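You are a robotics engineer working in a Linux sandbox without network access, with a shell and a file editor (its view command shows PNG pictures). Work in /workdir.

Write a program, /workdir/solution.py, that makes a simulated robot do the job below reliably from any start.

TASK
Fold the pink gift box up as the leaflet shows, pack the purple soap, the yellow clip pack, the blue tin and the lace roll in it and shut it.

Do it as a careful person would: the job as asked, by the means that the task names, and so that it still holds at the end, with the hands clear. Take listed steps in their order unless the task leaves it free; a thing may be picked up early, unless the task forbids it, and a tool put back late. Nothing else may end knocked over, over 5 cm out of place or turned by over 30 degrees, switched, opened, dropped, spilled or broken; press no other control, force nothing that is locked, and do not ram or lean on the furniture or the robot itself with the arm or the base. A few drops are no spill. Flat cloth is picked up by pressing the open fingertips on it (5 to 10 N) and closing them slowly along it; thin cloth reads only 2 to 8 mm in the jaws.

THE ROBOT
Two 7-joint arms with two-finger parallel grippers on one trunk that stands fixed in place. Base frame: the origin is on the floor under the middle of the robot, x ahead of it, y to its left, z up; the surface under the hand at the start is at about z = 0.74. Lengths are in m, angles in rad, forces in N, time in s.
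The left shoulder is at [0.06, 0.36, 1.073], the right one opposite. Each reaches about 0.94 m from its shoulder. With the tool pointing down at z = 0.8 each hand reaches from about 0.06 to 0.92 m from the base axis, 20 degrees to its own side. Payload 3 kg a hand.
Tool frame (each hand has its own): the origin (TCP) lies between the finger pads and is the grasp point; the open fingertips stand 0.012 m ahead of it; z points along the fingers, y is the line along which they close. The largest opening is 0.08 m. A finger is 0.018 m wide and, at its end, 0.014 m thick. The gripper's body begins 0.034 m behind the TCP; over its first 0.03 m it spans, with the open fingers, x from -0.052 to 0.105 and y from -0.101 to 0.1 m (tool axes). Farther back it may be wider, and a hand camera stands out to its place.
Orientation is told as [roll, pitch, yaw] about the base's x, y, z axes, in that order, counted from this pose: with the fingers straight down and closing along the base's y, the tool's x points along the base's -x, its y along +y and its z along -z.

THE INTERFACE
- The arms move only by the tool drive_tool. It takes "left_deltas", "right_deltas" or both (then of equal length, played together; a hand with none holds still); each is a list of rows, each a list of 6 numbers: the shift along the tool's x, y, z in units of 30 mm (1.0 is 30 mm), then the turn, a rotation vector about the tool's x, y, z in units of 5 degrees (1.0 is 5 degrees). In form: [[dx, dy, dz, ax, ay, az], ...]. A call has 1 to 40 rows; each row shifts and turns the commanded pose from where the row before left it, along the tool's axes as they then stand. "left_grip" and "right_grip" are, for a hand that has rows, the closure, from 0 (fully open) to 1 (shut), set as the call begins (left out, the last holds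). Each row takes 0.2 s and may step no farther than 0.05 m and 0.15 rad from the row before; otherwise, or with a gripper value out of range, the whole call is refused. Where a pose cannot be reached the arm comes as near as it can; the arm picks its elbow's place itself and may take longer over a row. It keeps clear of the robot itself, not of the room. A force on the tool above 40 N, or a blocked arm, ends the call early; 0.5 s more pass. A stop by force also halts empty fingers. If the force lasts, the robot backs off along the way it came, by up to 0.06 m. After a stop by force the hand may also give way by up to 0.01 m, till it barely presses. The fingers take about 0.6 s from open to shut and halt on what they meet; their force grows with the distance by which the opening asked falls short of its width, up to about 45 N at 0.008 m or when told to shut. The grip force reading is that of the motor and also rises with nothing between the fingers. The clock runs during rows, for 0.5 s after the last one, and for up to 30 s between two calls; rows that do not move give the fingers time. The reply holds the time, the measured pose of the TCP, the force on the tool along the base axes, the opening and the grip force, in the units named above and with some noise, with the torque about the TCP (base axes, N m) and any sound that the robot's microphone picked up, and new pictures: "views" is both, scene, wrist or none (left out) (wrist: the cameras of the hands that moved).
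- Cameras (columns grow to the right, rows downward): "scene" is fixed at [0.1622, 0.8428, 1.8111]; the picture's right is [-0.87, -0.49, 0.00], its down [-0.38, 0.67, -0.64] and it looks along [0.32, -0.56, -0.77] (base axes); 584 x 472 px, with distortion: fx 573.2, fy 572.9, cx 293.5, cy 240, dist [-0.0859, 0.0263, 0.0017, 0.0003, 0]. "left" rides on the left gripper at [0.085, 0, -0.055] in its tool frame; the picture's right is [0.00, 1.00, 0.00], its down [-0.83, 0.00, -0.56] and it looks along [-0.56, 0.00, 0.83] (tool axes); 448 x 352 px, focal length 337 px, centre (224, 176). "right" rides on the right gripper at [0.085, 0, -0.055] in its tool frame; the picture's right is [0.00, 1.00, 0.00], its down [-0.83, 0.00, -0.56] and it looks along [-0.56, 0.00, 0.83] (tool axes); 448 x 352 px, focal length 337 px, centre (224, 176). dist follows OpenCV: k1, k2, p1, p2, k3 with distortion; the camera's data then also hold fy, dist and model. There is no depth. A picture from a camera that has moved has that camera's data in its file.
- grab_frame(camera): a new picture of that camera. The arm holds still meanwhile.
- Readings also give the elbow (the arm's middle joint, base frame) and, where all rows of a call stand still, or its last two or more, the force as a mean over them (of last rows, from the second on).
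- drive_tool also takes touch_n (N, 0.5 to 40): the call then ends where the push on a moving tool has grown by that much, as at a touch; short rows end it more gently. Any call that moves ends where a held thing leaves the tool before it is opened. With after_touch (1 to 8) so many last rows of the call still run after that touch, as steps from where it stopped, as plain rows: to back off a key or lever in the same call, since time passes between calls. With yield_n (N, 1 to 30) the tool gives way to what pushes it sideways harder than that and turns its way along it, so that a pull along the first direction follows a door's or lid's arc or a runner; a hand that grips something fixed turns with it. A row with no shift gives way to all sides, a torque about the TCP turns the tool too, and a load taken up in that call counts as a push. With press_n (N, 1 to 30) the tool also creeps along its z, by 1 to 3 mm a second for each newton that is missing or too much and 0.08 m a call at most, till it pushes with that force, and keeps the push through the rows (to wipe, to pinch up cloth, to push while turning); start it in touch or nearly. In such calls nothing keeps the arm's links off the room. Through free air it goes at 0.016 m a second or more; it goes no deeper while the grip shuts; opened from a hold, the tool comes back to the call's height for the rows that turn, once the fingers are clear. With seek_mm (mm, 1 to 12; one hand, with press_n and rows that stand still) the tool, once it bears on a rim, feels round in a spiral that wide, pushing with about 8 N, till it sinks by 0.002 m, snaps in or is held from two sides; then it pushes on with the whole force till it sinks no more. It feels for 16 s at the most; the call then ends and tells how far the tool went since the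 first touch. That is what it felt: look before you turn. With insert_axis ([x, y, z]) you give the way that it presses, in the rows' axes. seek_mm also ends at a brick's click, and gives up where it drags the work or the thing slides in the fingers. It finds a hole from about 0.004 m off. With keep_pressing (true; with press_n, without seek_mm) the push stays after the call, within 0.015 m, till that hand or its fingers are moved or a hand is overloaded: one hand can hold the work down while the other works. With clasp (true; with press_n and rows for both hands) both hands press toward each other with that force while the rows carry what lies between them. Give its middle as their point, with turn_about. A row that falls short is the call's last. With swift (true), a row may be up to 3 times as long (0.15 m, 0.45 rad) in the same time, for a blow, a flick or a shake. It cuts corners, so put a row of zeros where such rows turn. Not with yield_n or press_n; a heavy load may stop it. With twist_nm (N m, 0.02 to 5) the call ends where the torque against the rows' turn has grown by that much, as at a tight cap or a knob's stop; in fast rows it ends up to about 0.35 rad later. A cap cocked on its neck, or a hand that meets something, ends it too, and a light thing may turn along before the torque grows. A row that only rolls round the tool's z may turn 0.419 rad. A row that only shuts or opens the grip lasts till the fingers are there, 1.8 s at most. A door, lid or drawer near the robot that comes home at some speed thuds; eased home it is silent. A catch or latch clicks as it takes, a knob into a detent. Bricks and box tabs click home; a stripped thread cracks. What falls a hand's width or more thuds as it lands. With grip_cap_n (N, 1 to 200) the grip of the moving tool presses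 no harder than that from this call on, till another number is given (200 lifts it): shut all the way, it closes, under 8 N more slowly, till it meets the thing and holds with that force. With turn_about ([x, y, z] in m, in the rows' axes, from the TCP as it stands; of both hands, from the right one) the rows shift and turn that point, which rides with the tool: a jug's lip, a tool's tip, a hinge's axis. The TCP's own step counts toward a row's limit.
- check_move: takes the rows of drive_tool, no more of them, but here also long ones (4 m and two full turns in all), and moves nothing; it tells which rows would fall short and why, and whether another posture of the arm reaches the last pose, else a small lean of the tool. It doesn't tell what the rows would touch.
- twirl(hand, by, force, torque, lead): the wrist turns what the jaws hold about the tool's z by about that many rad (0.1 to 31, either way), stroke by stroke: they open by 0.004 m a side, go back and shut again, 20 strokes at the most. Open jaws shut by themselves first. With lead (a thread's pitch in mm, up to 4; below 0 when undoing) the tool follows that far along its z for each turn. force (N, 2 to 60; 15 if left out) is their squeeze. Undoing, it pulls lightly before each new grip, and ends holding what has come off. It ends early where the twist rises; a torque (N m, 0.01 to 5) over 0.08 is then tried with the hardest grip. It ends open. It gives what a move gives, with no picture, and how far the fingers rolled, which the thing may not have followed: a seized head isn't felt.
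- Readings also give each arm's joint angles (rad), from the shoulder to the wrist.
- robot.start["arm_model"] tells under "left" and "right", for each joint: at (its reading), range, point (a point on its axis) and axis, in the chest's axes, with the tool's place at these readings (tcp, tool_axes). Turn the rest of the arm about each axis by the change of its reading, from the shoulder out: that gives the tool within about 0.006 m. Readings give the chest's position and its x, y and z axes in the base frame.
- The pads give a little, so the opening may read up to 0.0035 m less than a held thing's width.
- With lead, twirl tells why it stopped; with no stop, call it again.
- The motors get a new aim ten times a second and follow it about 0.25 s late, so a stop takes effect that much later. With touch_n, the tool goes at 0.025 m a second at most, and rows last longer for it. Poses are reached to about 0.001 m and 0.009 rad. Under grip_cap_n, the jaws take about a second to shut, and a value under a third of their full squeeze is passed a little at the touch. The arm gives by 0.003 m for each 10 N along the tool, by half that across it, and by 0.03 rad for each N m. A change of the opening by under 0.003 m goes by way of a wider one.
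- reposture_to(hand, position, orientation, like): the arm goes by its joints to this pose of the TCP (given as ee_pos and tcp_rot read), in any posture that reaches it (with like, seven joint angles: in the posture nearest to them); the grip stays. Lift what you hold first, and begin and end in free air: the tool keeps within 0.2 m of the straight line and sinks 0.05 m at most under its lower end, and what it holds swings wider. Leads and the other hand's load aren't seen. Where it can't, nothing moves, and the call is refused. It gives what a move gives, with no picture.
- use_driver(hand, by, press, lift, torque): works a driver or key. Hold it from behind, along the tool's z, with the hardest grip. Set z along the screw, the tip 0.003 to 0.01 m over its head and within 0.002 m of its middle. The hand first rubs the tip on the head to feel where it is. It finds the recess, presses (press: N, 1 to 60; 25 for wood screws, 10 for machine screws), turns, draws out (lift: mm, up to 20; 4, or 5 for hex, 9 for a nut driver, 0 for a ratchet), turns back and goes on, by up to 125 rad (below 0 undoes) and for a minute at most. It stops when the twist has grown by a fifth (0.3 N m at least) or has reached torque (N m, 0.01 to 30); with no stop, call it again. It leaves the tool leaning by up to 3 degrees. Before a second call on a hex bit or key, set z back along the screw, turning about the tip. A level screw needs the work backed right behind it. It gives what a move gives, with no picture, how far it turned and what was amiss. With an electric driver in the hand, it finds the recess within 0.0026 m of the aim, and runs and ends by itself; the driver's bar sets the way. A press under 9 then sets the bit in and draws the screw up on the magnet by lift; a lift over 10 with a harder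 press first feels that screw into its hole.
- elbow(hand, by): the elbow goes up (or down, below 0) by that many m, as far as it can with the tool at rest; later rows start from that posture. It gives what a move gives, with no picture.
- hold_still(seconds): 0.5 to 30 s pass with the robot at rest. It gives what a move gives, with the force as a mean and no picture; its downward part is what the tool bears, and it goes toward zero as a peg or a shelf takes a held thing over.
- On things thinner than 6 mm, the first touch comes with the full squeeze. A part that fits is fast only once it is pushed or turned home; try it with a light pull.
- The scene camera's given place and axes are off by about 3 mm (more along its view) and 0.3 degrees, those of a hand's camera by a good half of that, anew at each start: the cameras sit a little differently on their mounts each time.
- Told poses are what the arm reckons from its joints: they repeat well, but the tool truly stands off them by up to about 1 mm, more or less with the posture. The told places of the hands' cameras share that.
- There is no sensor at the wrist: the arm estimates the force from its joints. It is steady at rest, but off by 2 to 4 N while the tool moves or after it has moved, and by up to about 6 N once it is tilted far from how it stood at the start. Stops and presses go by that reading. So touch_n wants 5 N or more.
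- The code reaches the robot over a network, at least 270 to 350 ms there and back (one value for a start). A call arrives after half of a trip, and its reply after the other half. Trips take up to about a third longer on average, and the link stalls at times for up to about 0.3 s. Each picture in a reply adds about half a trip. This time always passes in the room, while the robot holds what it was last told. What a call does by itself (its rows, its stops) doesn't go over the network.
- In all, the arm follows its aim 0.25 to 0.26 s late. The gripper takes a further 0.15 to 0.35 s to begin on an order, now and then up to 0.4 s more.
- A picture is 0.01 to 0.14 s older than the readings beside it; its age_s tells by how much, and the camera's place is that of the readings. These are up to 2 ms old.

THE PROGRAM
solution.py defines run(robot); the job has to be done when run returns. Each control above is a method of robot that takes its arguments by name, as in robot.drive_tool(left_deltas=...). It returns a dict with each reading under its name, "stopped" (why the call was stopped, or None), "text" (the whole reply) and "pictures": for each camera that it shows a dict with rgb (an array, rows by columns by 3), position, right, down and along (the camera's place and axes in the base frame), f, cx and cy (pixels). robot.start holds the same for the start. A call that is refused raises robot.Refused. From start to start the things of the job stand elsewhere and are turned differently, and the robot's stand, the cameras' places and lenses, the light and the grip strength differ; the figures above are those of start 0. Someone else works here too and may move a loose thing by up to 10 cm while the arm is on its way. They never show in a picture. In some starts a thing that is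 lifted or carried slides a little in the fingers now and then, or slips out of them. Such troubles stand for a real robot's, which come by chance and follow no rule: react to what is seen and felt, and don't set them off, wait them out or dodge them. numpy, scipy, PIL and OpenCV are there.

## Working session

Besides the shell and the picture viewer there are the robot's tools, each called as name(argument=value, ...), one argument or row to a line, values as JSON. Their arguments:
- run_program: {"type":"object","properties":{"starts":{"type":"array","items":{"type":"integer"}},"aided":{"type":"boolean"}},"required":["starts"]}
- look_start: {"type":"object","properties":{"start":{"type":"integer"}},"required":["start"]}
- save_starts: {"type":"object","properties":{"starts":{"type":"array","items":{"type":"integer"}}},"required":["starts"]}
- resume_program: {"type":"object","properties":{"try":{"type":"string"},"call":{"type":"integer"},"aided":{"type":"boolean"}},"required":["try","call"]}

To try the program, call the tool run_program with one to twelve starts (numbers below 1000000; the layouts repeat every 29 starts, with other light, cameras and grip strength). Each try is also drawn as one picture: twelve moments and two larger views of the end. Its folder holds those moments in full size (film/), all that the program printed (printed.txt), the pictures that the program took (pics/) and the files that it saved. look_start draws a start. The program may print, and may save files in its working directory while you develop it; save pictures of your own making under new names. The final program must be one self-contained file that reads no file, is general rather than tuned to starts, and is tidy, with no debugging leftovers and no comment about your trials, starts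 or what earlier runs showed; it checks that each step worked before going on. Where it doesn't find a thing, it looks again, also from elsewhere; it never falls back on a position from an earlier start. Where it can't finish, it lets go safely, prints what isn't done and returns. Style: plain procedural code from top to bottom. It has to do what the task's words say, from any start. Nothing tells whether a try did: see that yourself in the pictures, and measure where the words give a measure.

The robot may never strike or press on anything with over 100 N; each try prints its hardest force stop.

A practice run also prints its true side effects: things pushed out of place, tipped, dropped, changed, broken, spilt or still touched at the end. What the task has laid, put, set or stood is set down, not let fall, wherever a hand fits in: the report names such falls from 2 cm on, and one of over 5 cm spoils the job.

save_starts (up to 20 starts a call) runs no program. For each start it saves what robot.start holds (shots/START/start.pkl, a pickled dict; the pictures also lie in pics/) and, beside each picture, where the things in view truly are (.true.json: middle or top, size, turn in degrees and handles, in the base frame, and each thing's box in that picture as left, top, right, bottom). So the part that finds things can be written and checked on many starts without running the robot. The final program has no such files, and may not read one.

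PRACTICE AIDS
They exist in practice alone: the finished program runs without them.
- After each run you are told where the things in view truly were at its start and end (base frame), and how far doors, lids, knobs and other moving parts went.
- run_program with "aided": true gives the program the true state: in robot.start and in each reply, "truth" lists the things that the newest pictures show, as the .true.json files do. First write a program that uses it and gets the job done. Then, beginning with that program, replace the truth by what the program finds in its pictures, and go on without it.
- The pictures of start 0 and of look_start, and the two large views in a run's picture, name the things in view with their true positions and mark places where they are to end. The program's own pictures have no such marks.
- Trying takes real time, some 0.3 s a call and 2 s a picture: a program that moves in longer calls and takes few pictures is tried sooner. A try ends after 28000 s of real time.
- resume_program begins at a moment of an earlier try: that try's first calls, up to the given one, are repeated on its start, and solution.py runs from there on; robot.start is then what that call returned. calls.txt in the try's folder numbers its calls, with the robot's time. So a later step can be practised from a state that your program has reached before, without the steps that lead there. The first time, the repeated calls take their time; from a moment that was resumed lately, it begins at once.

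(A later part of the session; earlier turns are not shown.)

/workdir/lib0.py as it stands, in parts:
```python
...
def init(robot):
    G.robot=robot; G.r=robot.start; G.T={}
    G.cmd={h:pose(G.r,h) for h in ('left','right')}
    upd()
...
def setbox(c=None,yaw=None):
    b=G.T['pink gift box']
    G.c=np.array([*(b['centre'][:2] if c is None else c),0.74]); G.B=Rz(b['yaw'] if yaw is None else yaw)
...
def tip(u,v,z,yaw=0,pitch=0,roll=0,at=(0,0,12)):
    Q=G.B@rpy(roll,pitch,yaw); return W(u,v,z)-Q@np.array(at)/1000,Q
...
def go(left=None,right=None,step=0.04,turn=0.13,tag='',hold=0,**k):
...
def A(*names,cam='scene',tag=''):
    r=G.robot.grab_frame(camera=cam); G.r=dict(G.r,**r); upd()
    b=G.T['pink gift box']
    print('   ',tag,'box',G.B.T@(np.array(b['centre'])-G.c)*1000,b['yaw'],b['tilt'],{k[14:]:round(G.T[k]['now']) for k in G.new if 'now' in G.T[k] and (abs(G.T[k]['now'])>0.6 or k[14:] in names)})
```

View /workdir/tmp/m0.png

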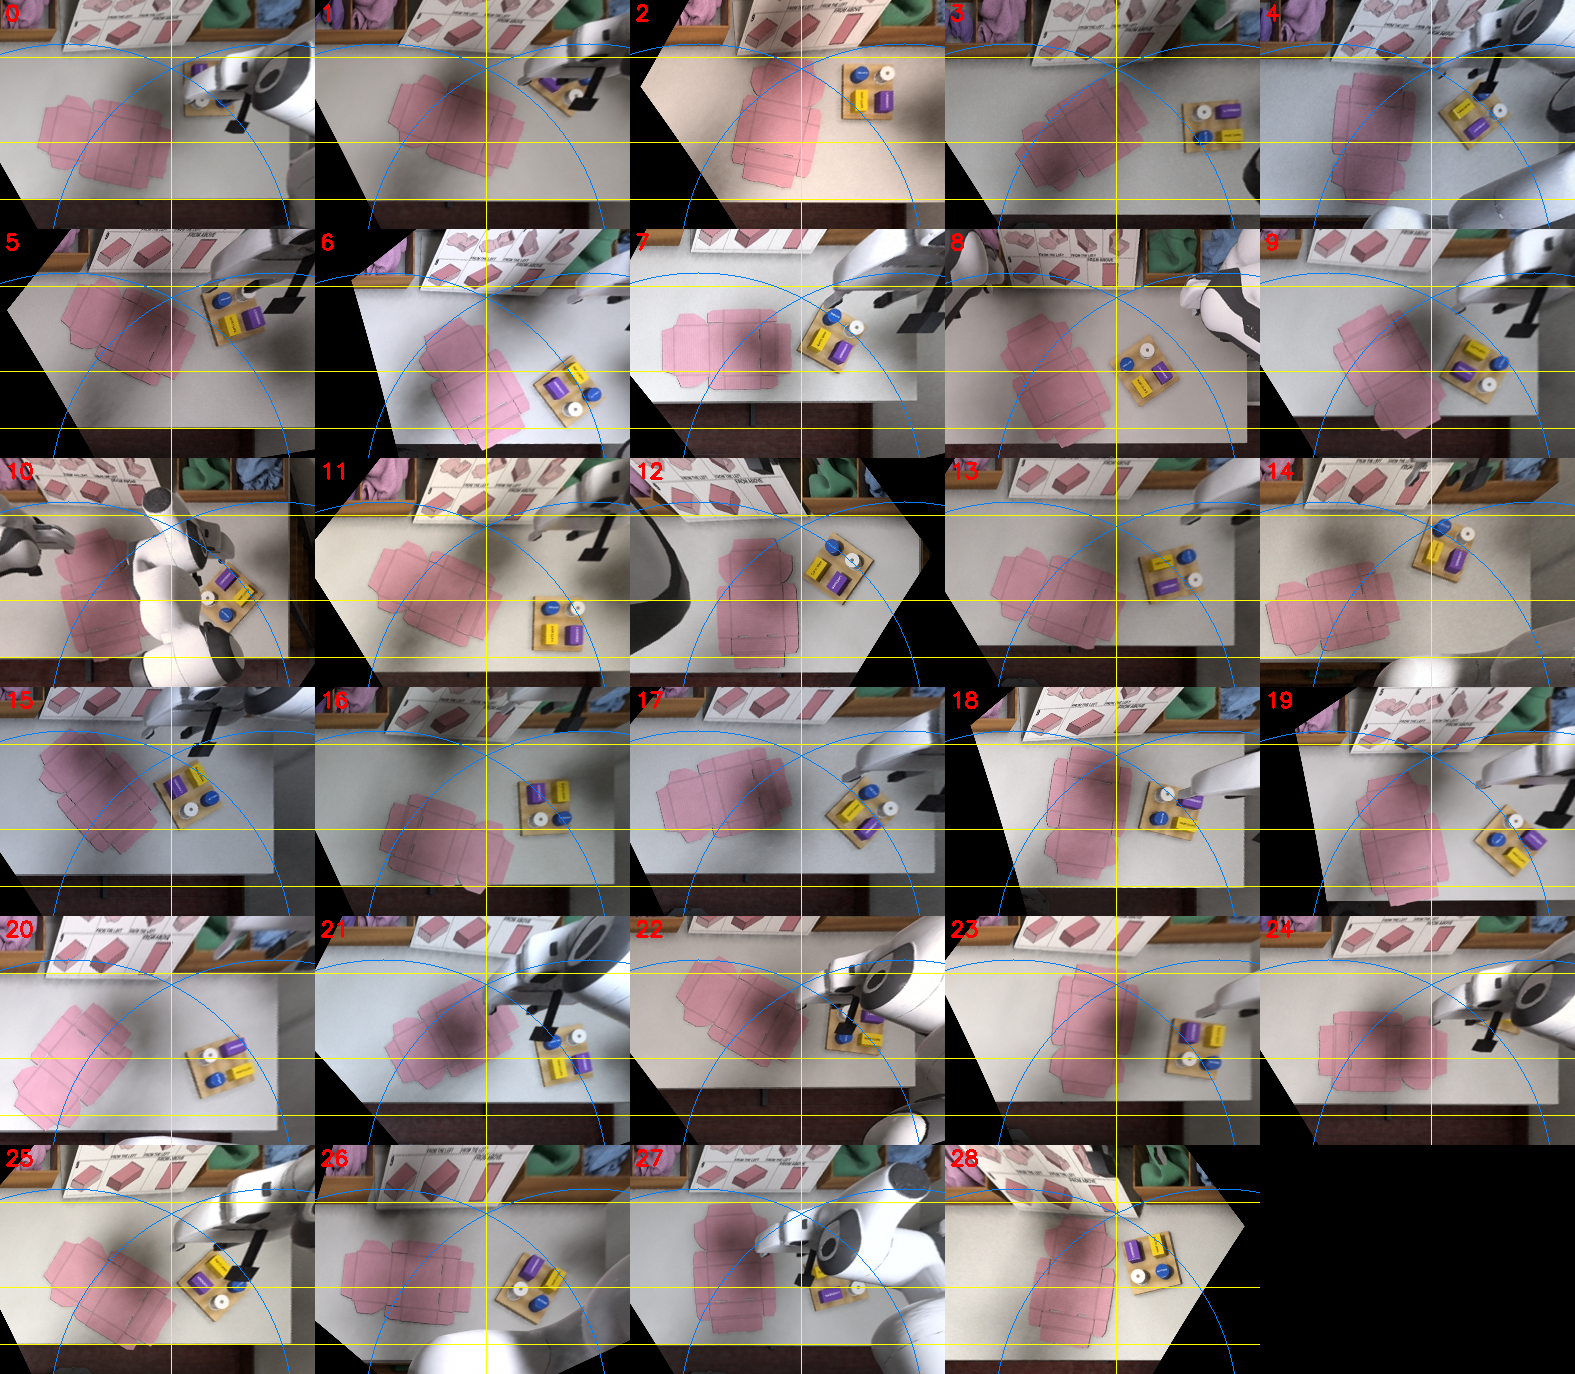

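```bash
cd /workdir
cat > e1.py <<'E'
def run(robot):
    init(robot); setbox()
    go(left=tip(0,50,100,0,0),left_grip=0)
    go(left=tip(0,50,8,0,0))
    go(left=tip(0,50,0.5,0,0),step=0.003,hold=2)
    go(left=tip(-30,-10,0.5,0,0),step=0.01,hold=2);A()
    go(left=tip(-30,-10,0.5,30,0),turn=0.05,hold=2);A()
    go(left=tip(-30,-10,10,30,0),hold=1);A(); setbox()
    go(left=tip(0,0,10,0,0))
    go(left=tip(0,0,2.3,0,0),step=0.003,hold=2)
    go(left=tip(0,0,2.3,30,0),turn=0.05,hold=2);A()
    go(left=tip(0,0,60,30,0),hold=1);A(); setbox()
    go(left=tip(-120,0,60,0,0),right=tip(120,0,60,180,0),left_grip=1,right_grip=1)
    go(left=tip(-120,0,10,0,0),right=tip(120,0,10,180,0))
    go(left=tip(-120,0,1,0,0),right=tip(120,0,1,180,0),step=0.003,hold=2)
    def at(a,s): return tip(s*120*np.cos(np.radians(a)),s*120*np.sin(np.radians(a)),1,a+(180 if s>0 else 0))
    go(left=[at(a,-1) for a in range(5,31,5)],right=[at(a,1) for a in range(5,31,5)],hold=2);A()
E
cat lib0.py e1.py > solution.py
```

```text
(no output)
```

run_program(
  starts=[2],
  aided=true,
)

```text
start 2: the program ran to its end; ended at 34 s after 20 calls; force stops 0; side effects: gift box right side is still touched; gift box left side is still touched; picture: runs/013_start2/film.png
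truly, at the start (base frame, m): pink gift box middle [0.531, 0.086, 0.741], turned -102.0 degrees; purple soap middle [0.638, -0.267, 0.757], turned 89.0 degrees; pink gift box inside top [0.533, 0.085, 0.743], turned -102.0 degrees; yellow clip pack middle [0.64, -0.183, 0.756], turned 89.0 degrees; blue tin middle [0.731, -0.184, 0.757], turned 89.0 degrees; lace roll middle [0.729, -0.268, 0.757], turned 89.0 degrees; pink gift box left back ear middle [0.644, 0.18, 0.741], turned to 0.0 degrees (shut 90.0, open 0.0); pink gift box left lid wing middle [0.729, 0.151, 0.741], turned to 0.0 degrees (shut 90.0, open 0.0); pink gift box back wall middle [0.62, 0.067, 0.741], turned to -0.0 degrees (shut 90.0, open 0.0); pink gift box left side middle [0.555, 0.199, 0.741], turned to 0.0 degrees (shut 90.0, open 0.0); pink gift box lid middle [0.704, 0.049, 0.741], turned to -0.0 degrees (shut 90.0, open 0.0); board of goods middle [0.682, -0.226, 0.744], turned 89.0 degrees; pink gift box right side middle [0.507, -0.028, 0.741], turned to 0.0 degrees (shut 90.0, open 0.0); pink gift box lid flap middle [0.784, 0.032, 0.741], turned to 0.0 degrees (shut 90.0, open 0.0); pink gift box left front ear middle [0.465, 0.218, 0.741], turned to -0.0 degrees (shut 90.0, open 0.0); pink gift box right back ear middle [0.596, -0.047, 0.741], turned to 0.0 degrees (shut 90.0, open 0.0)
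truly, at the end (base frame, m): pink gift box middle [0.507, 0.105, 0.741], turned -81.0 degrees; blue tin middle [0.731, -0.184, 0.757], turned 89.0 degrees; pink gift box left side middle [0.489, 0.22, 0.741], turned to -0.0 degrees (shut 90.0, open 0.0); pink gift box right side middle [0.524, -0.01, 0.741], turned to -0.0 degrees (shut 90.0, open 0.0); pink gift box right back ear middle [0.614, 0.004, 0.742], turned to 0.3 degrees (shut 90.0, open 0.0); pink gift box left front ear middle [0.397, 0.205, 0.742], turned to 0.2 degrees (shut 90.0, open 0.0); pink gift box left back ear middle [0.578, 0.234, 0.742], turned to 0.2 degrees (shut 90.0, open 0.0); pink gift box back wall middle [0.597, 0.119, 0.741], turned to 0.0 degrees (shut 90.0, open 0.0); pink gift box front wall middle [0.416, 0.091, 0.742], turned to 0.0 degrees (shut 90.0, open 0.0); pink gift box right lid wing middle [0.701, 0.029, 0.742], turned to 0.0 degrees (shut 90.0, open 0.0); pink gift box wall top middle [0.389, 0.087, 0.742], turned to 0.0 degrees (shut 90.0, open 0.0); pink gift box inner wall middle [0.362, 0.083, 0.742], turned to 0.0 degrees (shut 90.0, open 0.0); pink gift box lid middle [0.682, 0.132, 0.741], turned to -0.0 degrees (shut 90.0, open 0.0); pink gift box left lid wing middle [0.668, 0.237, 0.742], turned to 0.0 degrees (shut 90.0, open 0.0); pink gift box lid flap middle [0.762, 0.145, 0.742], turned to -0.0 degrees (shut 90.0, open 0.0); board of goods middle [0.682, -0.226, 0.744], turned 89.0 degrees
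truly, parts that move: pink gift box left back ear turns from 90 (shut) to 0 (open) degrees: 0 at the start, 0 to 0.2 on the way, 0.2 at the end; pink gift box left lid wing turns from 90 (shut) to 0 (open) degrees: 0 at the start, 0 to 0 on the way, 0 at the end; pink gift box back wall turns from 90 (shut) to 0 (open) degrees: -0 at the start, -0 to -0 on the way, 0 at the end; pink gift box left side turns from 90 (shut) to 0 (open) degrees: 0 at the start, 0 to 0.1 on the way, -0 at the end; pink gift box lid turns from 90 (shut) to 0 (open) degrees: -0 at the start, -0 to -0 on the way, -0 at the end; pink gift box right side turns from 90 (shut) to 0 (open) degrees: 0 at the start, 0 to 0.1 on the way, -0 at the end; pink gift box lid flap turns from 90 (shut) to 0 (open) degrees: 0 at the start, 0 to 0 on the way, -0 at the end; pink gift box left front ear turns from 90 (shut) to 0 (open) degrees: -0 at the start, -0 to 0.2 on the way, 0.2 at the end
 t=3.5 | l [  0.2  49.9 100.2] F[-1.3  1.  -1.2] o80.0 | r [356.9  20.  280.8] F[-0.6  0.3  0.8] o80.0
 t=4.9 | l [ 0.9 50.2  8.8] F[-1.5  1.6 -0.6] o80.0 | r [357.1  19.9 280.9] F[-0.6  0.2  0.7] o80.0
 t=6.7 | l [ 0.5 50.3  3.2] F[-2.6 -1.4  6.5] o79.8 | r [356.9  20.  280.8] F[-0.4  0.1 -0.3] o80.0
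 t=9.4 | l [-29.2  -9.1   3.2] F[1.  1.3 7.4] o80.0 | r [357.   20.  280.8] F[-0.7 -0.9  0.4] o80.0
     box [-15.  -25.7   1. ] -102.0 0 {}
 t=13.2 | l [-29.7  -9.5   3.1] F[-2.1 -1.3  8.4] o79.9 | r [357.1  19.9 280.8] F[-0.1 -0.3 -0.3] o80.0
     box [-14.2 -24.5   1. ] -99.0 0 {}
 t=15.0 | l [-30.  -10.7   9.2] F[-0.  -0.9 -1.5] o80.0 | r [357.   20.1 280.7] F[-0.1 -0.  -0.2] o80.0
     box [-14.2 -24.5   1. ] -99.0 0 {}
 t=17.3 | l [-0.1 -0.2 10.3] F[-0.8  2.6 -1.3] o80.0 | r [372.9  25.2 280.7] F[-0.1  0.5  0.3] o80.0
 t=19.1 | l [0.1 0.1 3.2] F[-0.1  0.3  3. ] o80.0 | r [373.1  25.1 280.8] F[0.8 0.4 0.4] o80.0
 t=22.5 | l [ 0.1 -0.3  3.3] F[-0.9  1.4  3.8] o80.0 | r [373.1  25.1 280.8] F[0.8 0.  0.2] o80.0
     box [-1.8 -1.3  1. ] -98.0 0 {}
 t=24.4 | l [ 0.1  0.1 59.7] F[-1.4  0.5 -2.5] o80.0 | r [373.   25.1 280.7] F[ 0.7  0.1 -0.2] o80.0
     box [-1.8 -1.3  2. ] -98.0 0 {}
 t=27.9 | l [-118.9   -0.3   60. ] F[ 0.8  0.9 -2. ] o0.0 | r [119.6   0.2  59.5] F[0.4 0.1 0.5] o0.0
 t=29.1 | l [-119.7    0.2   10.5] F[ 1.1  0.6 -0.5] o0.0 | r [119.9   0.3  10.1] F[-0.3  0.2  0.8] o0.0
 t=31.1 | l [-120.2    0.4    3.1] F[ 0.7 -1.2  7.7] o0.0 | r [119.8   0.4   2.5] F[ 0.9 -1.   6.6] o0.0
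 t=33.5 | l [-104.   -60.     3.2] F[-3.8  1.   4.5] o0.0 | r [104.4  60.6   2.5] F[ 2.1 -2.7  5.8] o0.0
     box [ 2.3 -1.7  1. ] -81.0 0 {}
```

```bash
cd /workdir && ls && cat lib0.py && cat e1.py && ls runs
```

```text
e1.py
last.sh
lib0.py
pics
runs
shots
solution.py
start0
tmp
import numpy as np, cv2, pickle
from scipy.spatial.transform import Rotation as Rot
np.set_printoptions(precision=1,suppress=True,linewidth=200)
R0=np.diag([-1.,1.,-1.])
def Rz(a): return Rot.from_euler('z',a,degrees=True).as_matrix()
def Ry(a): return Rot.from_euler('y',a,degrees=True).as_matrix()
def Rx(a): return Rot.from_euler('x',a,degrees=True).as_matrix()
def pose(r,h):
    return np.array(r[h+'_ee_pos']), Rot.from_euler('xyz',r[h+'_tcp_rot']).as_matrix()@R0
def rows_between(p,R,q,Q,step=0.04,turn=0.13,n=None):
    rv=Rot.from_matrix(R.T@Q).as_rotvec()
    if n is None: n=max(1,int(np.ceil(max(np.linalg.norm(q-p)/step,np.linalg.norm(rv)/turn))))
    out=[];Rk=R
    dR=Rot.from_rotvec(rv/n).as_matrix()
    for k in range(n):
        out.append(list(Rk.T@(q-p)/n/0.03)+list(np.degrees(rv/n)/5)); Rk=Rk@dR
    return out
def rpy(r,p,y): return Rot.from_euler('xyz',[r,p,y],degrees=True).as_matrix()@R0
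class G: pass
def init(robot):
    G.robot=robot; G.r=robot.start; G.T={}
    G.cmd={h:pose(G.r,h) for h in ('left','right')}
    upd()
def upd():
    tr=G.r.get('truth')
    if tr:
        if isinstance(tr,dict): tr=tr.get('things',tr)
        G.new=[t['name'] for t in tr]
        for t in tr: G.T[t['name']]=t
def setbox(c=None,yaw=None):
    b=G.T['pink gift box']
    G.c=np.array([*(b['centre'][:2] if c is None else c),0.74]); G.B=Rz(b['yaw'] if yaw is None else yaw)
def W(u,v,z): return G.c+G.B@np.array([u,v,z])/1000
def tip(u,v,z,yaw=0,pitch=0,roll=0,at=(0,0,12)):
    Q=G.B@rpy(roll,pitch,yaw); return W(u,v,z)-Q@np.array(at)/1000,Q
def show(tag=''):
    s=f"{tag} t={G.r['time']:.1f}"
    for h in ('left','right'):
        p,R=pose(G.r,h); s+=f" | {h[0]} {G.B.T@(p+R[:,2]*0.012-G.c)*1000} F{G.B.T@np.array(G.r[h+'_wrist_force'])} o{G.r[h+'_opening']*1000:.1f}"
    if G.r['stopped']: s+=' STOP '+str(G.r['stopped'])[:400]
    for l in G.r['text'].split('\n'):
        if 'sound' in l or 'heard' in l or 'click' in l: s+=' '+l
    print(s)
def ang(tag='',cam='scene'):
    r=G.robot.grab_frame(camera=cam); G.r=dict(G.r,**r); upd()
    b=G.T['pink gift box']
    print('   ',tag,b['centre'],b['yaw'],b['tilt'],{k[14:]:round(G.T[k]['now']) for k in G.new if 'now' in G.T[k]})
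def go(left=None,right=None,step=0.04,turn=0.13,tag='',hold=0,**k):
    rows={}
    paths={h:(w if isinstance(w,list) else [w]) for h,w in (('left',left),('right',right)) if w is not None}
    cur={h:G.cmd[h] for h in paths}
    for i in range(max(len(w) for w in paths.values())):
        tg={h:w[min(i,len(w)-1)] for h,w in paths.items()}
        n=max(len(rows_between(*cur[h],*tg[h],step,turn)) for h in paths)
        for h in paths:
            rows.setdefault(h,[]).extend(rows_between(*cur[h],*tg[h],n=n)); cur[h]=tg[h]
    for h in rows: rows[h]+=[[0]*6]*hold
    N=len(next(iter(rows.values())))
    for a in range(0,N,40):
        G.r=G.robot.drive_tool(**{h+'_deltas':v[a:a+40] for h,v in rows.items()},**k); upd()
        if G.r['stopped']: break
    for h in paths: G.cmd[h]=pose(G.r,h) if G.r['stopped'] else cur[h]
    show(tag); return G.r
def still(h,n=2,tag='',**k):
    G.r=G.robot.drive_tool(**{h+'_deltas':[[0]*6]*n},**k); upd(); show(tag); return G.r

def J(): print('      ',np.round(G.r['left_joint angles'],2).tolist(),np.round(G.r['right_joint angles'],2).tolist())
def chk(h,t):
    r=G.robot.check_move(**{h+'_deltas':rows_between(*G.cmd[h],*t)}); print('CHK',r['text'][:300])
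def shift(h,d):
    p,R=G.cmd[h]; return p+G.B@np.array(d)/1000,R
def A(*names,cam='scene',tag=''):
    r=G.robot.grab_frame(camera=cam); G.r=dict(G.r,**r); upd()
    b=G.T['pink gift box']
    print('   ',tag,'box',G.B.T@(np.array(b['centre'])-G.c)*1000,b['yaw'],b['tilt'],{k[14:]:round(G.T[k]['now']) for k in G.new if 'now' in G.T[k] and (abs(G.T[k]['now'])>0.6 or k[14:] in names)})
def run(robot):
    init(robot); setbox()
    go(left=tip(0,50,100,0,0),left_grip=0)
    go(left=tip(0,50,8,0,0))
    go(left=tip(0,50,0.5,0,0),step=0.003,hold=2)
    go(left=tip(-30,-10,0.5,0,0),step=0.01,hold=2);A()
    go(left=tip(-30,-10,0.5,30,0),turn=0.05,hold=2);A()
    go(left=tip(-30,-10,10,30,0),hold=1);A(); setbox()
    go(left=tip(0,0,10,0,0))
    go(left=tip(0,0,2.3,0,0),step=0.003,hold=2)
    go(left=tip(0,0,2.3,30,0),turn=0.05,hold=2);A()
    go(left=tip(0,0,60,30,0),hold=1);A(); setbox()
    go(left=tip(-120,0,60,0,0),right=tip(120,0,60,180,0),left_grip=1,right_grip=1)
    go(left=tip(-120,0,10,0,0),right=tip(120,0,10,180,0))
    go(left=tip(-120,0,1,0,0),right=tip(120,0,1,180,0),step=0.003,hold=2)
    def at(a,s): return tip(s*120*np.cos(np.radians(a)),s*120*np.sin(np.radians(a)),1,a+(180 if s>0 else 0))
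    go(left=[at(a,-1) for a in range(5,31,5)],right=[at(a,1) for a in range(5,31,5)],hold=2);A()
002_start1
004_start0
005_start0
006_start0
007_start2
008_start2
009_start2
010_start2
011_start2
012_start2
013_start2
```

View /workdir/start0/pics/000_scene.png

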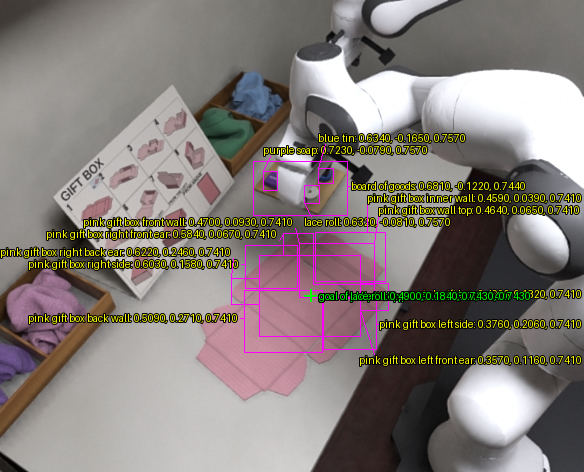

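```bash
cd /workdir && ls tmp pics && python3 -c "
import json
d=json.load(open('shots/2/pics/000_scene.true.json'))
print(type(d))
for t in (d if isinstance(d,list) else d.get('things',d)): print(t)
"; cat tmp/top.py; cat last.sh
```

```text
pics:

tmp:
geo.py
h.py
m0.png
mont.py
ortho.py
top.py
z.png
<class 'dict'>
{'name': 'pink gift box', 'centre': [0.531, 0.086, 0.741], 'size': [0.183, 0.133, 0.003], 'yaw': -102.0, 'tilt': 0, 'foot_top_z': [0.74, 0.743], 'box': [228, 273, 349, 363]}
{'name': 'purple soap', 'centre': [0.638, -0.267, 0.757], 'size': [0.044, 0.066, 0.018], 'yaw': 89.0, 'tilt': 0, 'foot_top_z': [0.748, 0.766], 'box': [318, 191, 350, 213]}
{'name': 'pink gift box inside', 'top': [0.533, 0.085, 0.743], 'size': [0.156, 0.096], 'yaw': -102.0}
{'name': 'yellow clip pack', 'centre': [0.64, -0.183, 0.756], 'size': [0.04, 0.07, 0.017], 'yaw': 89.0, 'tilt': 0, 'foot_top_z': [0.748, 0.765], 'box': [299, 206, 333, 231]}
{'name': 'blue tin', 'centre': [0.731, -0.184, 0.757], 'size': [0.048, 0.048, 0.018], 'yaw': 89.0, 'tilt': 0, 'foot_top_z': [0.748, 0.766], 'box': [274, 198, 294, 214]}
{'name': 'lace roll', 'centre': [0.729, -0.268, 0.757], 'size': [0.048, 0.048, 0.018], 'yaw': 89.0, 'tilt': 0, 'foot_top_z': [0.748, 0.766], 'box': [294, 182, 312, 199]}
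{'name': 'pink gift box left back ear', 'centre': [0.644, 0.18, 0.741], 'handles': [[0.662, 0.166, 0.741]], 'moves': 'turns', 'axis': [-0.21, -0.98, 0.0], 'pivot': [0.617, 0.187, 0.741], 'now': 0.0, 'shut_open': [90.0, 0.0], 'box': [195, 306, 228, 335]}
{'name': 'pink gift box left lid wing', 'centre': [0.729, 0.151, 0.741], 'handles': [[0.743, 0.163, 0.741]], 'moves': 'turns', 'axis': [0.98, -0.21, 0.0], 'pivot': [0.723, 0.134, 0.741], 'now': 0.0, 'shut_open': [90.0, 0.0], 'box': [168, 275, 213, 306]}
{'name': 'pink gift box back wall', 'centre': [0.62, 0.067, 0.741], 'moves': 'turns', 'axis': [-0.21, -0.98, 0.0], 'pivot': [0.596, 0.072, 0.741], 'now': -0.0, 'shut_open': [90.0, 0.0], 'box': [213, 261, 299, 320]}
{'name': 'pink gift box left side', 'centre': [0.555, 0.199, 0.741], 'moves': 'turns', 'axis': [0.98, -0.21, 0.0], 'pivot': [0.55, 0.175, 0.741], 'now': 0.0, 'shut_open': [90.0, 0.0], 'box': [208, 321, 276, 380]}
{'name': 'pink gift box lid', 'centre': [0.704, 0.049, 0.741], 'moves': 'turns', 'axis': [-0.21, -0.98, 0.0], 'pivot': [0.644, 0.062, 0.741], 'now': -0.0, 'shut_open': [90.0, 0.0], 'box': [179, 237, 281, 305]}
{'name': 'board of goods', 'centre': [0.682, -0.226, 0.744], 'size': [0.17, 0.19, 0.008], 'yaw': 89.0, 'tilt': 0, 'foot_top_z': [0.74, 0.748], 'box': [258, 182, 361, 240]}
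{'name': 'pink gift box right side', 'centre': [0.507, -0.028, 0.741], 'moves': 'turns', 'axis': [-0.98, 0.21, 0.0], 'pivot': [0.512, -0.004, 0.741], 'now': 0.0, 'shut_open': [90.0, 0.0], 'box': [300, 262, 364, 306]}
{'name': 'pink gift box lid flap', 'centre': [0.784, 0.032, 0.741], 'handles': [[0.797, 0.029, 0.741]], 'moves': 'turns', 'axis': [-0.21, -0.98, 0.0], 'pivot': [0.764, 0.036, 0.741], 'now': 0.0, 'shut_open': [90.0, 0.0], 'box': [175, 232, 242, 273]}
{'name': 'pink gift box left front ear', 'centre': [0.465, 0.218, 0.741], 'handles': [[0.44, 0.213, 0.741]], 'moves': 'turns', 'axis': [0.21, 0.98, 0.0], 'pivot': [0.493, 0.213, 0.741], 'now': -0.0, 'shut_open': [90.0, 0.0], 'box': [255, 363, 300, 399]}
{'name': 'pink gift box right back ear', 'centre': [0.596, -0.047, 0.741], 'handles': [[0.617, -0.047, 0.741]], 'moves': 'turns', 'axis': [-0.21, -0.98, 0.0], 'pivot': [0.569, -0.042, 0.741], 'now': 0.0, 'shut_open': [90.0, 0.0], 'box': [282, 253, 316, 273]}
import pickle,cv2,numpy as np,json
def proj(c,X):
    d=X-np.array(c['position']); z=d@np.array(c['along']); x=(d@np.array(c['right']))/z; y=(d@np.array(c['down']))/z
    bad=(z<0.05)|(x*x+y*y>1.2)
    if 'dist' in c:
        k1,k2,p1,p2,k3=c['dist']; r=x*x+y*y; s=1+k1*r+k2*r*r+k3*r**3
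        x,y=x*s+2*p1*x*y+p2*(r+2*x*x), y*s+p1*(r+2*y*y)+2*p2*x*y
    return np.where(bad[...,None],-9,np.stack([c['cx']+c['f']*x, c['cy']+c.get('fy',c['f'])*y],-1))
s=0.0035
x,y=np.meshgrid(np.arange(1.0,0.2,-s),np.arange(0.6,-0.5,-s),indexing='ij')
ims=[]
for i in range(29):
    c=pickle.load(open(f'shots/{i}/start.pkl','rb'))['pictures']['scene']
    if c.get('model')!='radial': print(i,{k:v for k,v in c.items() if k!='rgb'})
    uv=proj(c,np.stack([x,y,0*x+0.742],-1)).astype(np.float32)
    im=cv2.remap(c['rgb'][:,:,::-1],uv[...,0],uv[...,1],cv2.INTER_LINEAR)
    for gx in (0.3,0.5,0.8): cv2.line(im,(0,int((1-gx)/s)),(400,int((1-gx)/s)),(0,255,255))
    cv2.line(im,(int(0.6/s),0),(int(0.6/s),400),(0,255,255))
    for sy in (.36,-.36): cv2.circle(im,(int((0.6-sy)/s),int(0.94/s)),int(0.79/s),(255,128,0))
    cv2.putText(im,str(i),(5,20),0,0.7,(0,0,255),2); ims.append(im)
ims.append(im*0)
cv2.imwrite('tmp/m0.png',np.vstack([np.hstack(ims[r*5:r*5+5]) for r in range(6)]))
#!/bin/bash
d=$(ls -d runs/*_* | sort -V | tail -1); echo $d; cat $d/printed.txt | cut -c1-${1:-260}
```

```bash
cd /workdir
cat > e2.py <<'EOF'
def S(a): return np.sin(np.radians(a))
def C(a): return np.cos(np.radians(a))
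def side(s,amax,K,H):
    ky=180 if s>0 else 0; hy=180-ky
    k=lambda u,z: tip(s*u,0,z,ky)
    go(**{H:tip(-s*60,0,70,hy),K:k(165,70)},left_grip=1,right_grip=1)
    go(**{H:tip(-s*60,0,8,hy),K:k(160,8)})
    go(**{H:tip(-s*60,0,-4,hy),K:k(156,0.3)},step=0.004,hold=1)
    go(**{K:k(146.5,0.3)},step=0.003,hold=2,tag='preload')
    go(**{K:[k(100.5+46*C(a),0.3+0.87*46*S(a)) for a in range(4,41,4)]});A()
    go(**{K:[k(152,24),k(156,3)]},step=0.01);A()
    go(**{K:[k(100.5+48*C(a),max(3,49*S(a)-11)) for a in range(15,91,5)]});A()
    go(**{K:[k(100.5+40*C(a),40*S(a)) for a in list(range(95,amax,5))+[amax]]},hold=1);A()
    go(**{K:[k(100.5+40*C(a),40*S(a)) for a in range(amax-10,85,-10)]+[k(125,42),k(125,70)]});A()
    go(**{H:tip(-s*60,0,70,hy)})
def run(robot):
    init(robot); setbox()
    go(left=tip(-165,0,200,0),right=tip(165,0,200,180))
    side(1,150,'right','left')
    side(-1,150,'left','right')
    A()
EOF
cat lib0.py e2.py > solution.py
```

```text
(no output)
```

run_program(
  starts=[2],
  aided=true,
)

```text
start 2: the program ran to its end; ended at 54 s after 32 calls; force stops 0; side effects: none; picture: runs/014_start2/film.png
truly, at the start (base frame, m): pink gift box middle [0.531, 0.086, 0.741], turned -102.0 degrees; purple soap middle [0.638, -0.267, 0.757], turned 89.0 degrees; pink gift box inside top [0.533, 0.085, 0.743], turned -102.0 degrees; yellow clip pack middle [0.64, -0.183, 0.756], turned 89.0 degrees; blue tin middle [0.731, -0.184, 0.757], turned 89.0 degrees; lace roll middle [0.729, -0.268, 0.757], turned 89.0 degrees; pink gift box left back ear middle [0.644, 0.18, 0.741], turned to 0.0 degrees (shut 90.0, open 0.0); pink gift box left lid wing middle [0.729, 0.151, 0.741], turned to 0.0 degrees (shut 90.0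, open 0.0); pink gift box back wall middle [0.62, 0.067, 0.741], turned to -0.0 degrees (shut 90.0, open 0.0); pink gift box left side middle [0.555, 0.199, 0.741], turned to 0.0 degrees (shut 90.0, open 0.0); pink gift box lid middle [0.704, 0.049, 0.741], turned to -0.0 degrees (shut 90.0, open 0.0); board of goods middle [0.682, -0.226, 0.744], turned 89.0 degrees; pink gift box right side middle [0.507, -0.028, 0.741], turned to 0.0 degrees (shut 90.0, open 0.0); pink gift box lid flap middle [0.784, 0.032, 0.741], turned to 0.0 degrees (shut 90.0, open 0.0); pink gift box left front ear middle [0.465, 0.218, 0.741], turned to -0.0 degrees (shut 90.0, open 0.0); pink gift box right back ear middle [0.596, -0.047, 0.741], turned to 0.0 degrees (shut 90.0, open 0.0)
truly, at the end (base frame, m): pink gift box middle [0.534, 0.086, 0.741], turned -102.0 degrees; pink gift box inside top [0.536, 0.086, 0.743], turned -102.0 degrees; pink gift box left side middle [0.555, 0.181, 0.766], turned to 77.3 degrees (shut 90.0, open 0.0); pink gift box right side middle [0.513, -0.009, 0.765], turned to 76.5 degrees (shut 90.0, open 0.0); pink gift box left front ear middle [0.466, 0.206, 0.764], turned to -11.4 degrees (shut 90.0, open 0.0); pink gift box left back ear middle [0.644, 0.167, 0.764], turned to -11.4 degrees (shut 90.0, open 0.0); pink gift box right front ear middle [0.422, 0.006, 0.764], turned to -9.9 degrees (shut 90.0, open 0.0); pink gift box right back ear middle [0.6, -0.032, 0.764], turned to -9.8 degrees (shut 90.0, open 0.0); pink gift box front wall middle [0.445, 0.106, 0.742], turned to 0.0 degrees (shut 90.0, open 0.0); pink gift box back wall middle [0.623, 0.067, 0.742], turned to 0.0 degrees (shut 90.0, open 0.0); pink gift box wall top middle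 [0.418, 0.112, 0.742], turned to -0.0 degrees (shut 90.0, open 0.0); pink gift box inner wall middle [0.391, 0.118, 0.742], turned to -0.0 degrees (shut 90.0, open 0.0); pink gift box left lid wing middle [0.732, 0.151, 0.742], turned to 0.0 degrees (shut 90.0, open 0.0); pink gift box right lid wing middle [0.687, -0.055, 0.742], turned to 0.0 degrees (shut 90.0, open 0.0); pink gift box lid middle [0.707, 0.048, 0.742], turned to -0.1 degrees (shut 90.0, open 0.0); pink gift box lid flap middle [0.787, 0.031, 0.742], turned to 0.0 degrees (shut 90.0, open 0.0)
truly, parts that move: pink gift box left back ear turns from 90 (shut) to 0 (open) degrees: 0 at the start, -27.9 to 0.1 on the way, -11.4 at the end; pink gift box left lid wing turns from 90 (shut) to 0 (open) degrees: 0 at the start, 0 to 0 on the way, 0 at the end; pink gift box back wall turns from 90 (shut) to 0 (open) degrees: -0 at the start, -0 to 0.1 on the way, 0 at the end; pink gift box left side turns from 90 (shut) to 0 (open) degrees: 0 at the start, 0 to 147.1 on the way, 77.3 at the end; pink gift box lid turns from 90 (shut) to 0 (open) degrees: -0 at the start, -0.1 to -0 on the way, -0.1 at the end; pink gift box right side turns from 90 (shut) to 0 (open) degrees: 0 at the start, 0 to 146.2 on the way, 76.5 at the end; pink gift box lid flap turns from 90 (shut) to 0 (open) degrees: 0 at the start, 0 to 0 on the way, 0 at the end; pink gift box left front ear turns from 90 (shut) to 0 (open) degrees: -0 at the start, -27.9 to -0 on the way, -11.4 at the end
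] F[-4.7 -1.7 17.9] o0.0 | r [100.9   0.5  38.1] F[3.5 0.1 2.8] o0.0
     box [-1.4  1.7  1. ] -102.0 0 {'right side': 90}
 t=24.2 | l [-61.8   2.8   3. ] F[-5.7 -1.2 17.3] o0.0 | r [68.1  1.  24.1] F[10.7 -2.9 11.2] o0.0
     box [-1.4  1.7  1. ] -102.0 0 {'right side': 146, 'right front ear': -26, 'right back ear': -26}
 t=27.0 | l [-61.8   2.9   3. ] F[-6.5 -3.3 17.5] o0.0 | r [125.4   0.3  69.7] F[-0.2  0.6 -0.2] o0.0
     box [-1.6  2.7  1. ] -102.0 0 {'right side': 77, 'right front ear': -10, 'right back ear': -10}
 t=28.9 | l [-59.8   0.1  69.3] F[ 0.1  0.4 -1.7] o0.0 | r [124.7   0.2  69.9] F[0.5 0.4 0.4] o0.0
 t=30.3 | l [-164.6   -0.    69.7] F[-1.   2.   0.3] o0.0 | r [59.   1.  70.3] F[0.8 0.6 1.5] o0.0
 t=31.5 | l [-158.5    0.2    7. ] F[ 0.2 -1.1  0.6] o0.0 | r [58.5  0.7  7.9] F[-0.3 -0.6 -0.3] o0.0
 t=33.3 | l [-155.5   -0.     0.2] F[-0.3  0.3  0. ] o0.0 | r [58.7  1.2  2.5] F[ 3.3 -2.4 14.9] o0.0
preload t=35.3 | l [-151.1    0.2    0.3] F[-10.8  -0.1  -1.4] o0.0 | r [58.8  1.4  2.5] F[ 4.  -2.4 15.1] o0.0
 t=38.1 | l [-141.6    0.9   28.4] F[-17.    0.2   5.7] o0.0 | r [60.3  1.8  2.4] F[ 8.8 -4.  18.3] o0.0
     box [-0.6  2.9  1. ] -102.0 0 {'left side': 34, 'right side': 77, 'right front ear': -10, 'right back ear': -10}
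 t=40.4 | l [-154.9    0.4    2.5] F[ 2.1  0.8 -0.2] o0.0 | r [59.8  2.   2.4] F[ 6.3 -2.6 17. ] o0.0
     box [-0.6  2.9  1. ] -102.0 0 {'right side': 77, 'left side': 12, 'right front ear': -10, 'right back ear': -10}
 t=44.8 | l [-101.4    0.6   38.6] F[-4.5  0.9 -0.6] o0.0 | r [59.8  2.1  2.4] F[ 6.7 -1.8 16.4] o0.0
     box [-0.6  2.9  1. ] -102.0 0 {'left side': 92, 'right side': 77, 'right front ear': -10, 'right back ear': -10}
 t=48.7 | l [-69.5   0.4  24.6] F[-11.5  -2.6  12. ] o0.0 | r [59.8  2.2  2.4] F[ 6.4 -1.3 16. ] o0.0
     box [-0.6  2.9  1. ] -102.0 0 {'left side': 147, 'right side': 77, 'left front ear': -28, 'left back ear': -28, 'right front ear': -10, 'right back ear': -10}
 t=51.6 | l [-124.1   -0.    70. ] F[-1.6 -0.5 -1.4] o0.0 | r [59.5  2.2  2.5] F[ 6.4 -1.8 16.1] o0.0
     box [-0.6  2.9  1. ] -102.0 0 {'right side': 77, 'left side': 77, 'right front ear': -10, 'right back ear': -10, 'left front ear': -11, 'left back ear': -11}
 t=53.4 | l [-124.3    0.4   69.7] F[ 0.1  0.4 -1.5] o0.0 | r [59.7  1.2 69.3] F[-1.  -0.3 -0.5] o0.0
     box [-0.6  2.9  1. ] -102.0 0 {'left side': 77, 'right side': 76, 'left front ear': -11, 'left back ear': -11, 'right front ear': -10, 'right back ear': -10}
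```

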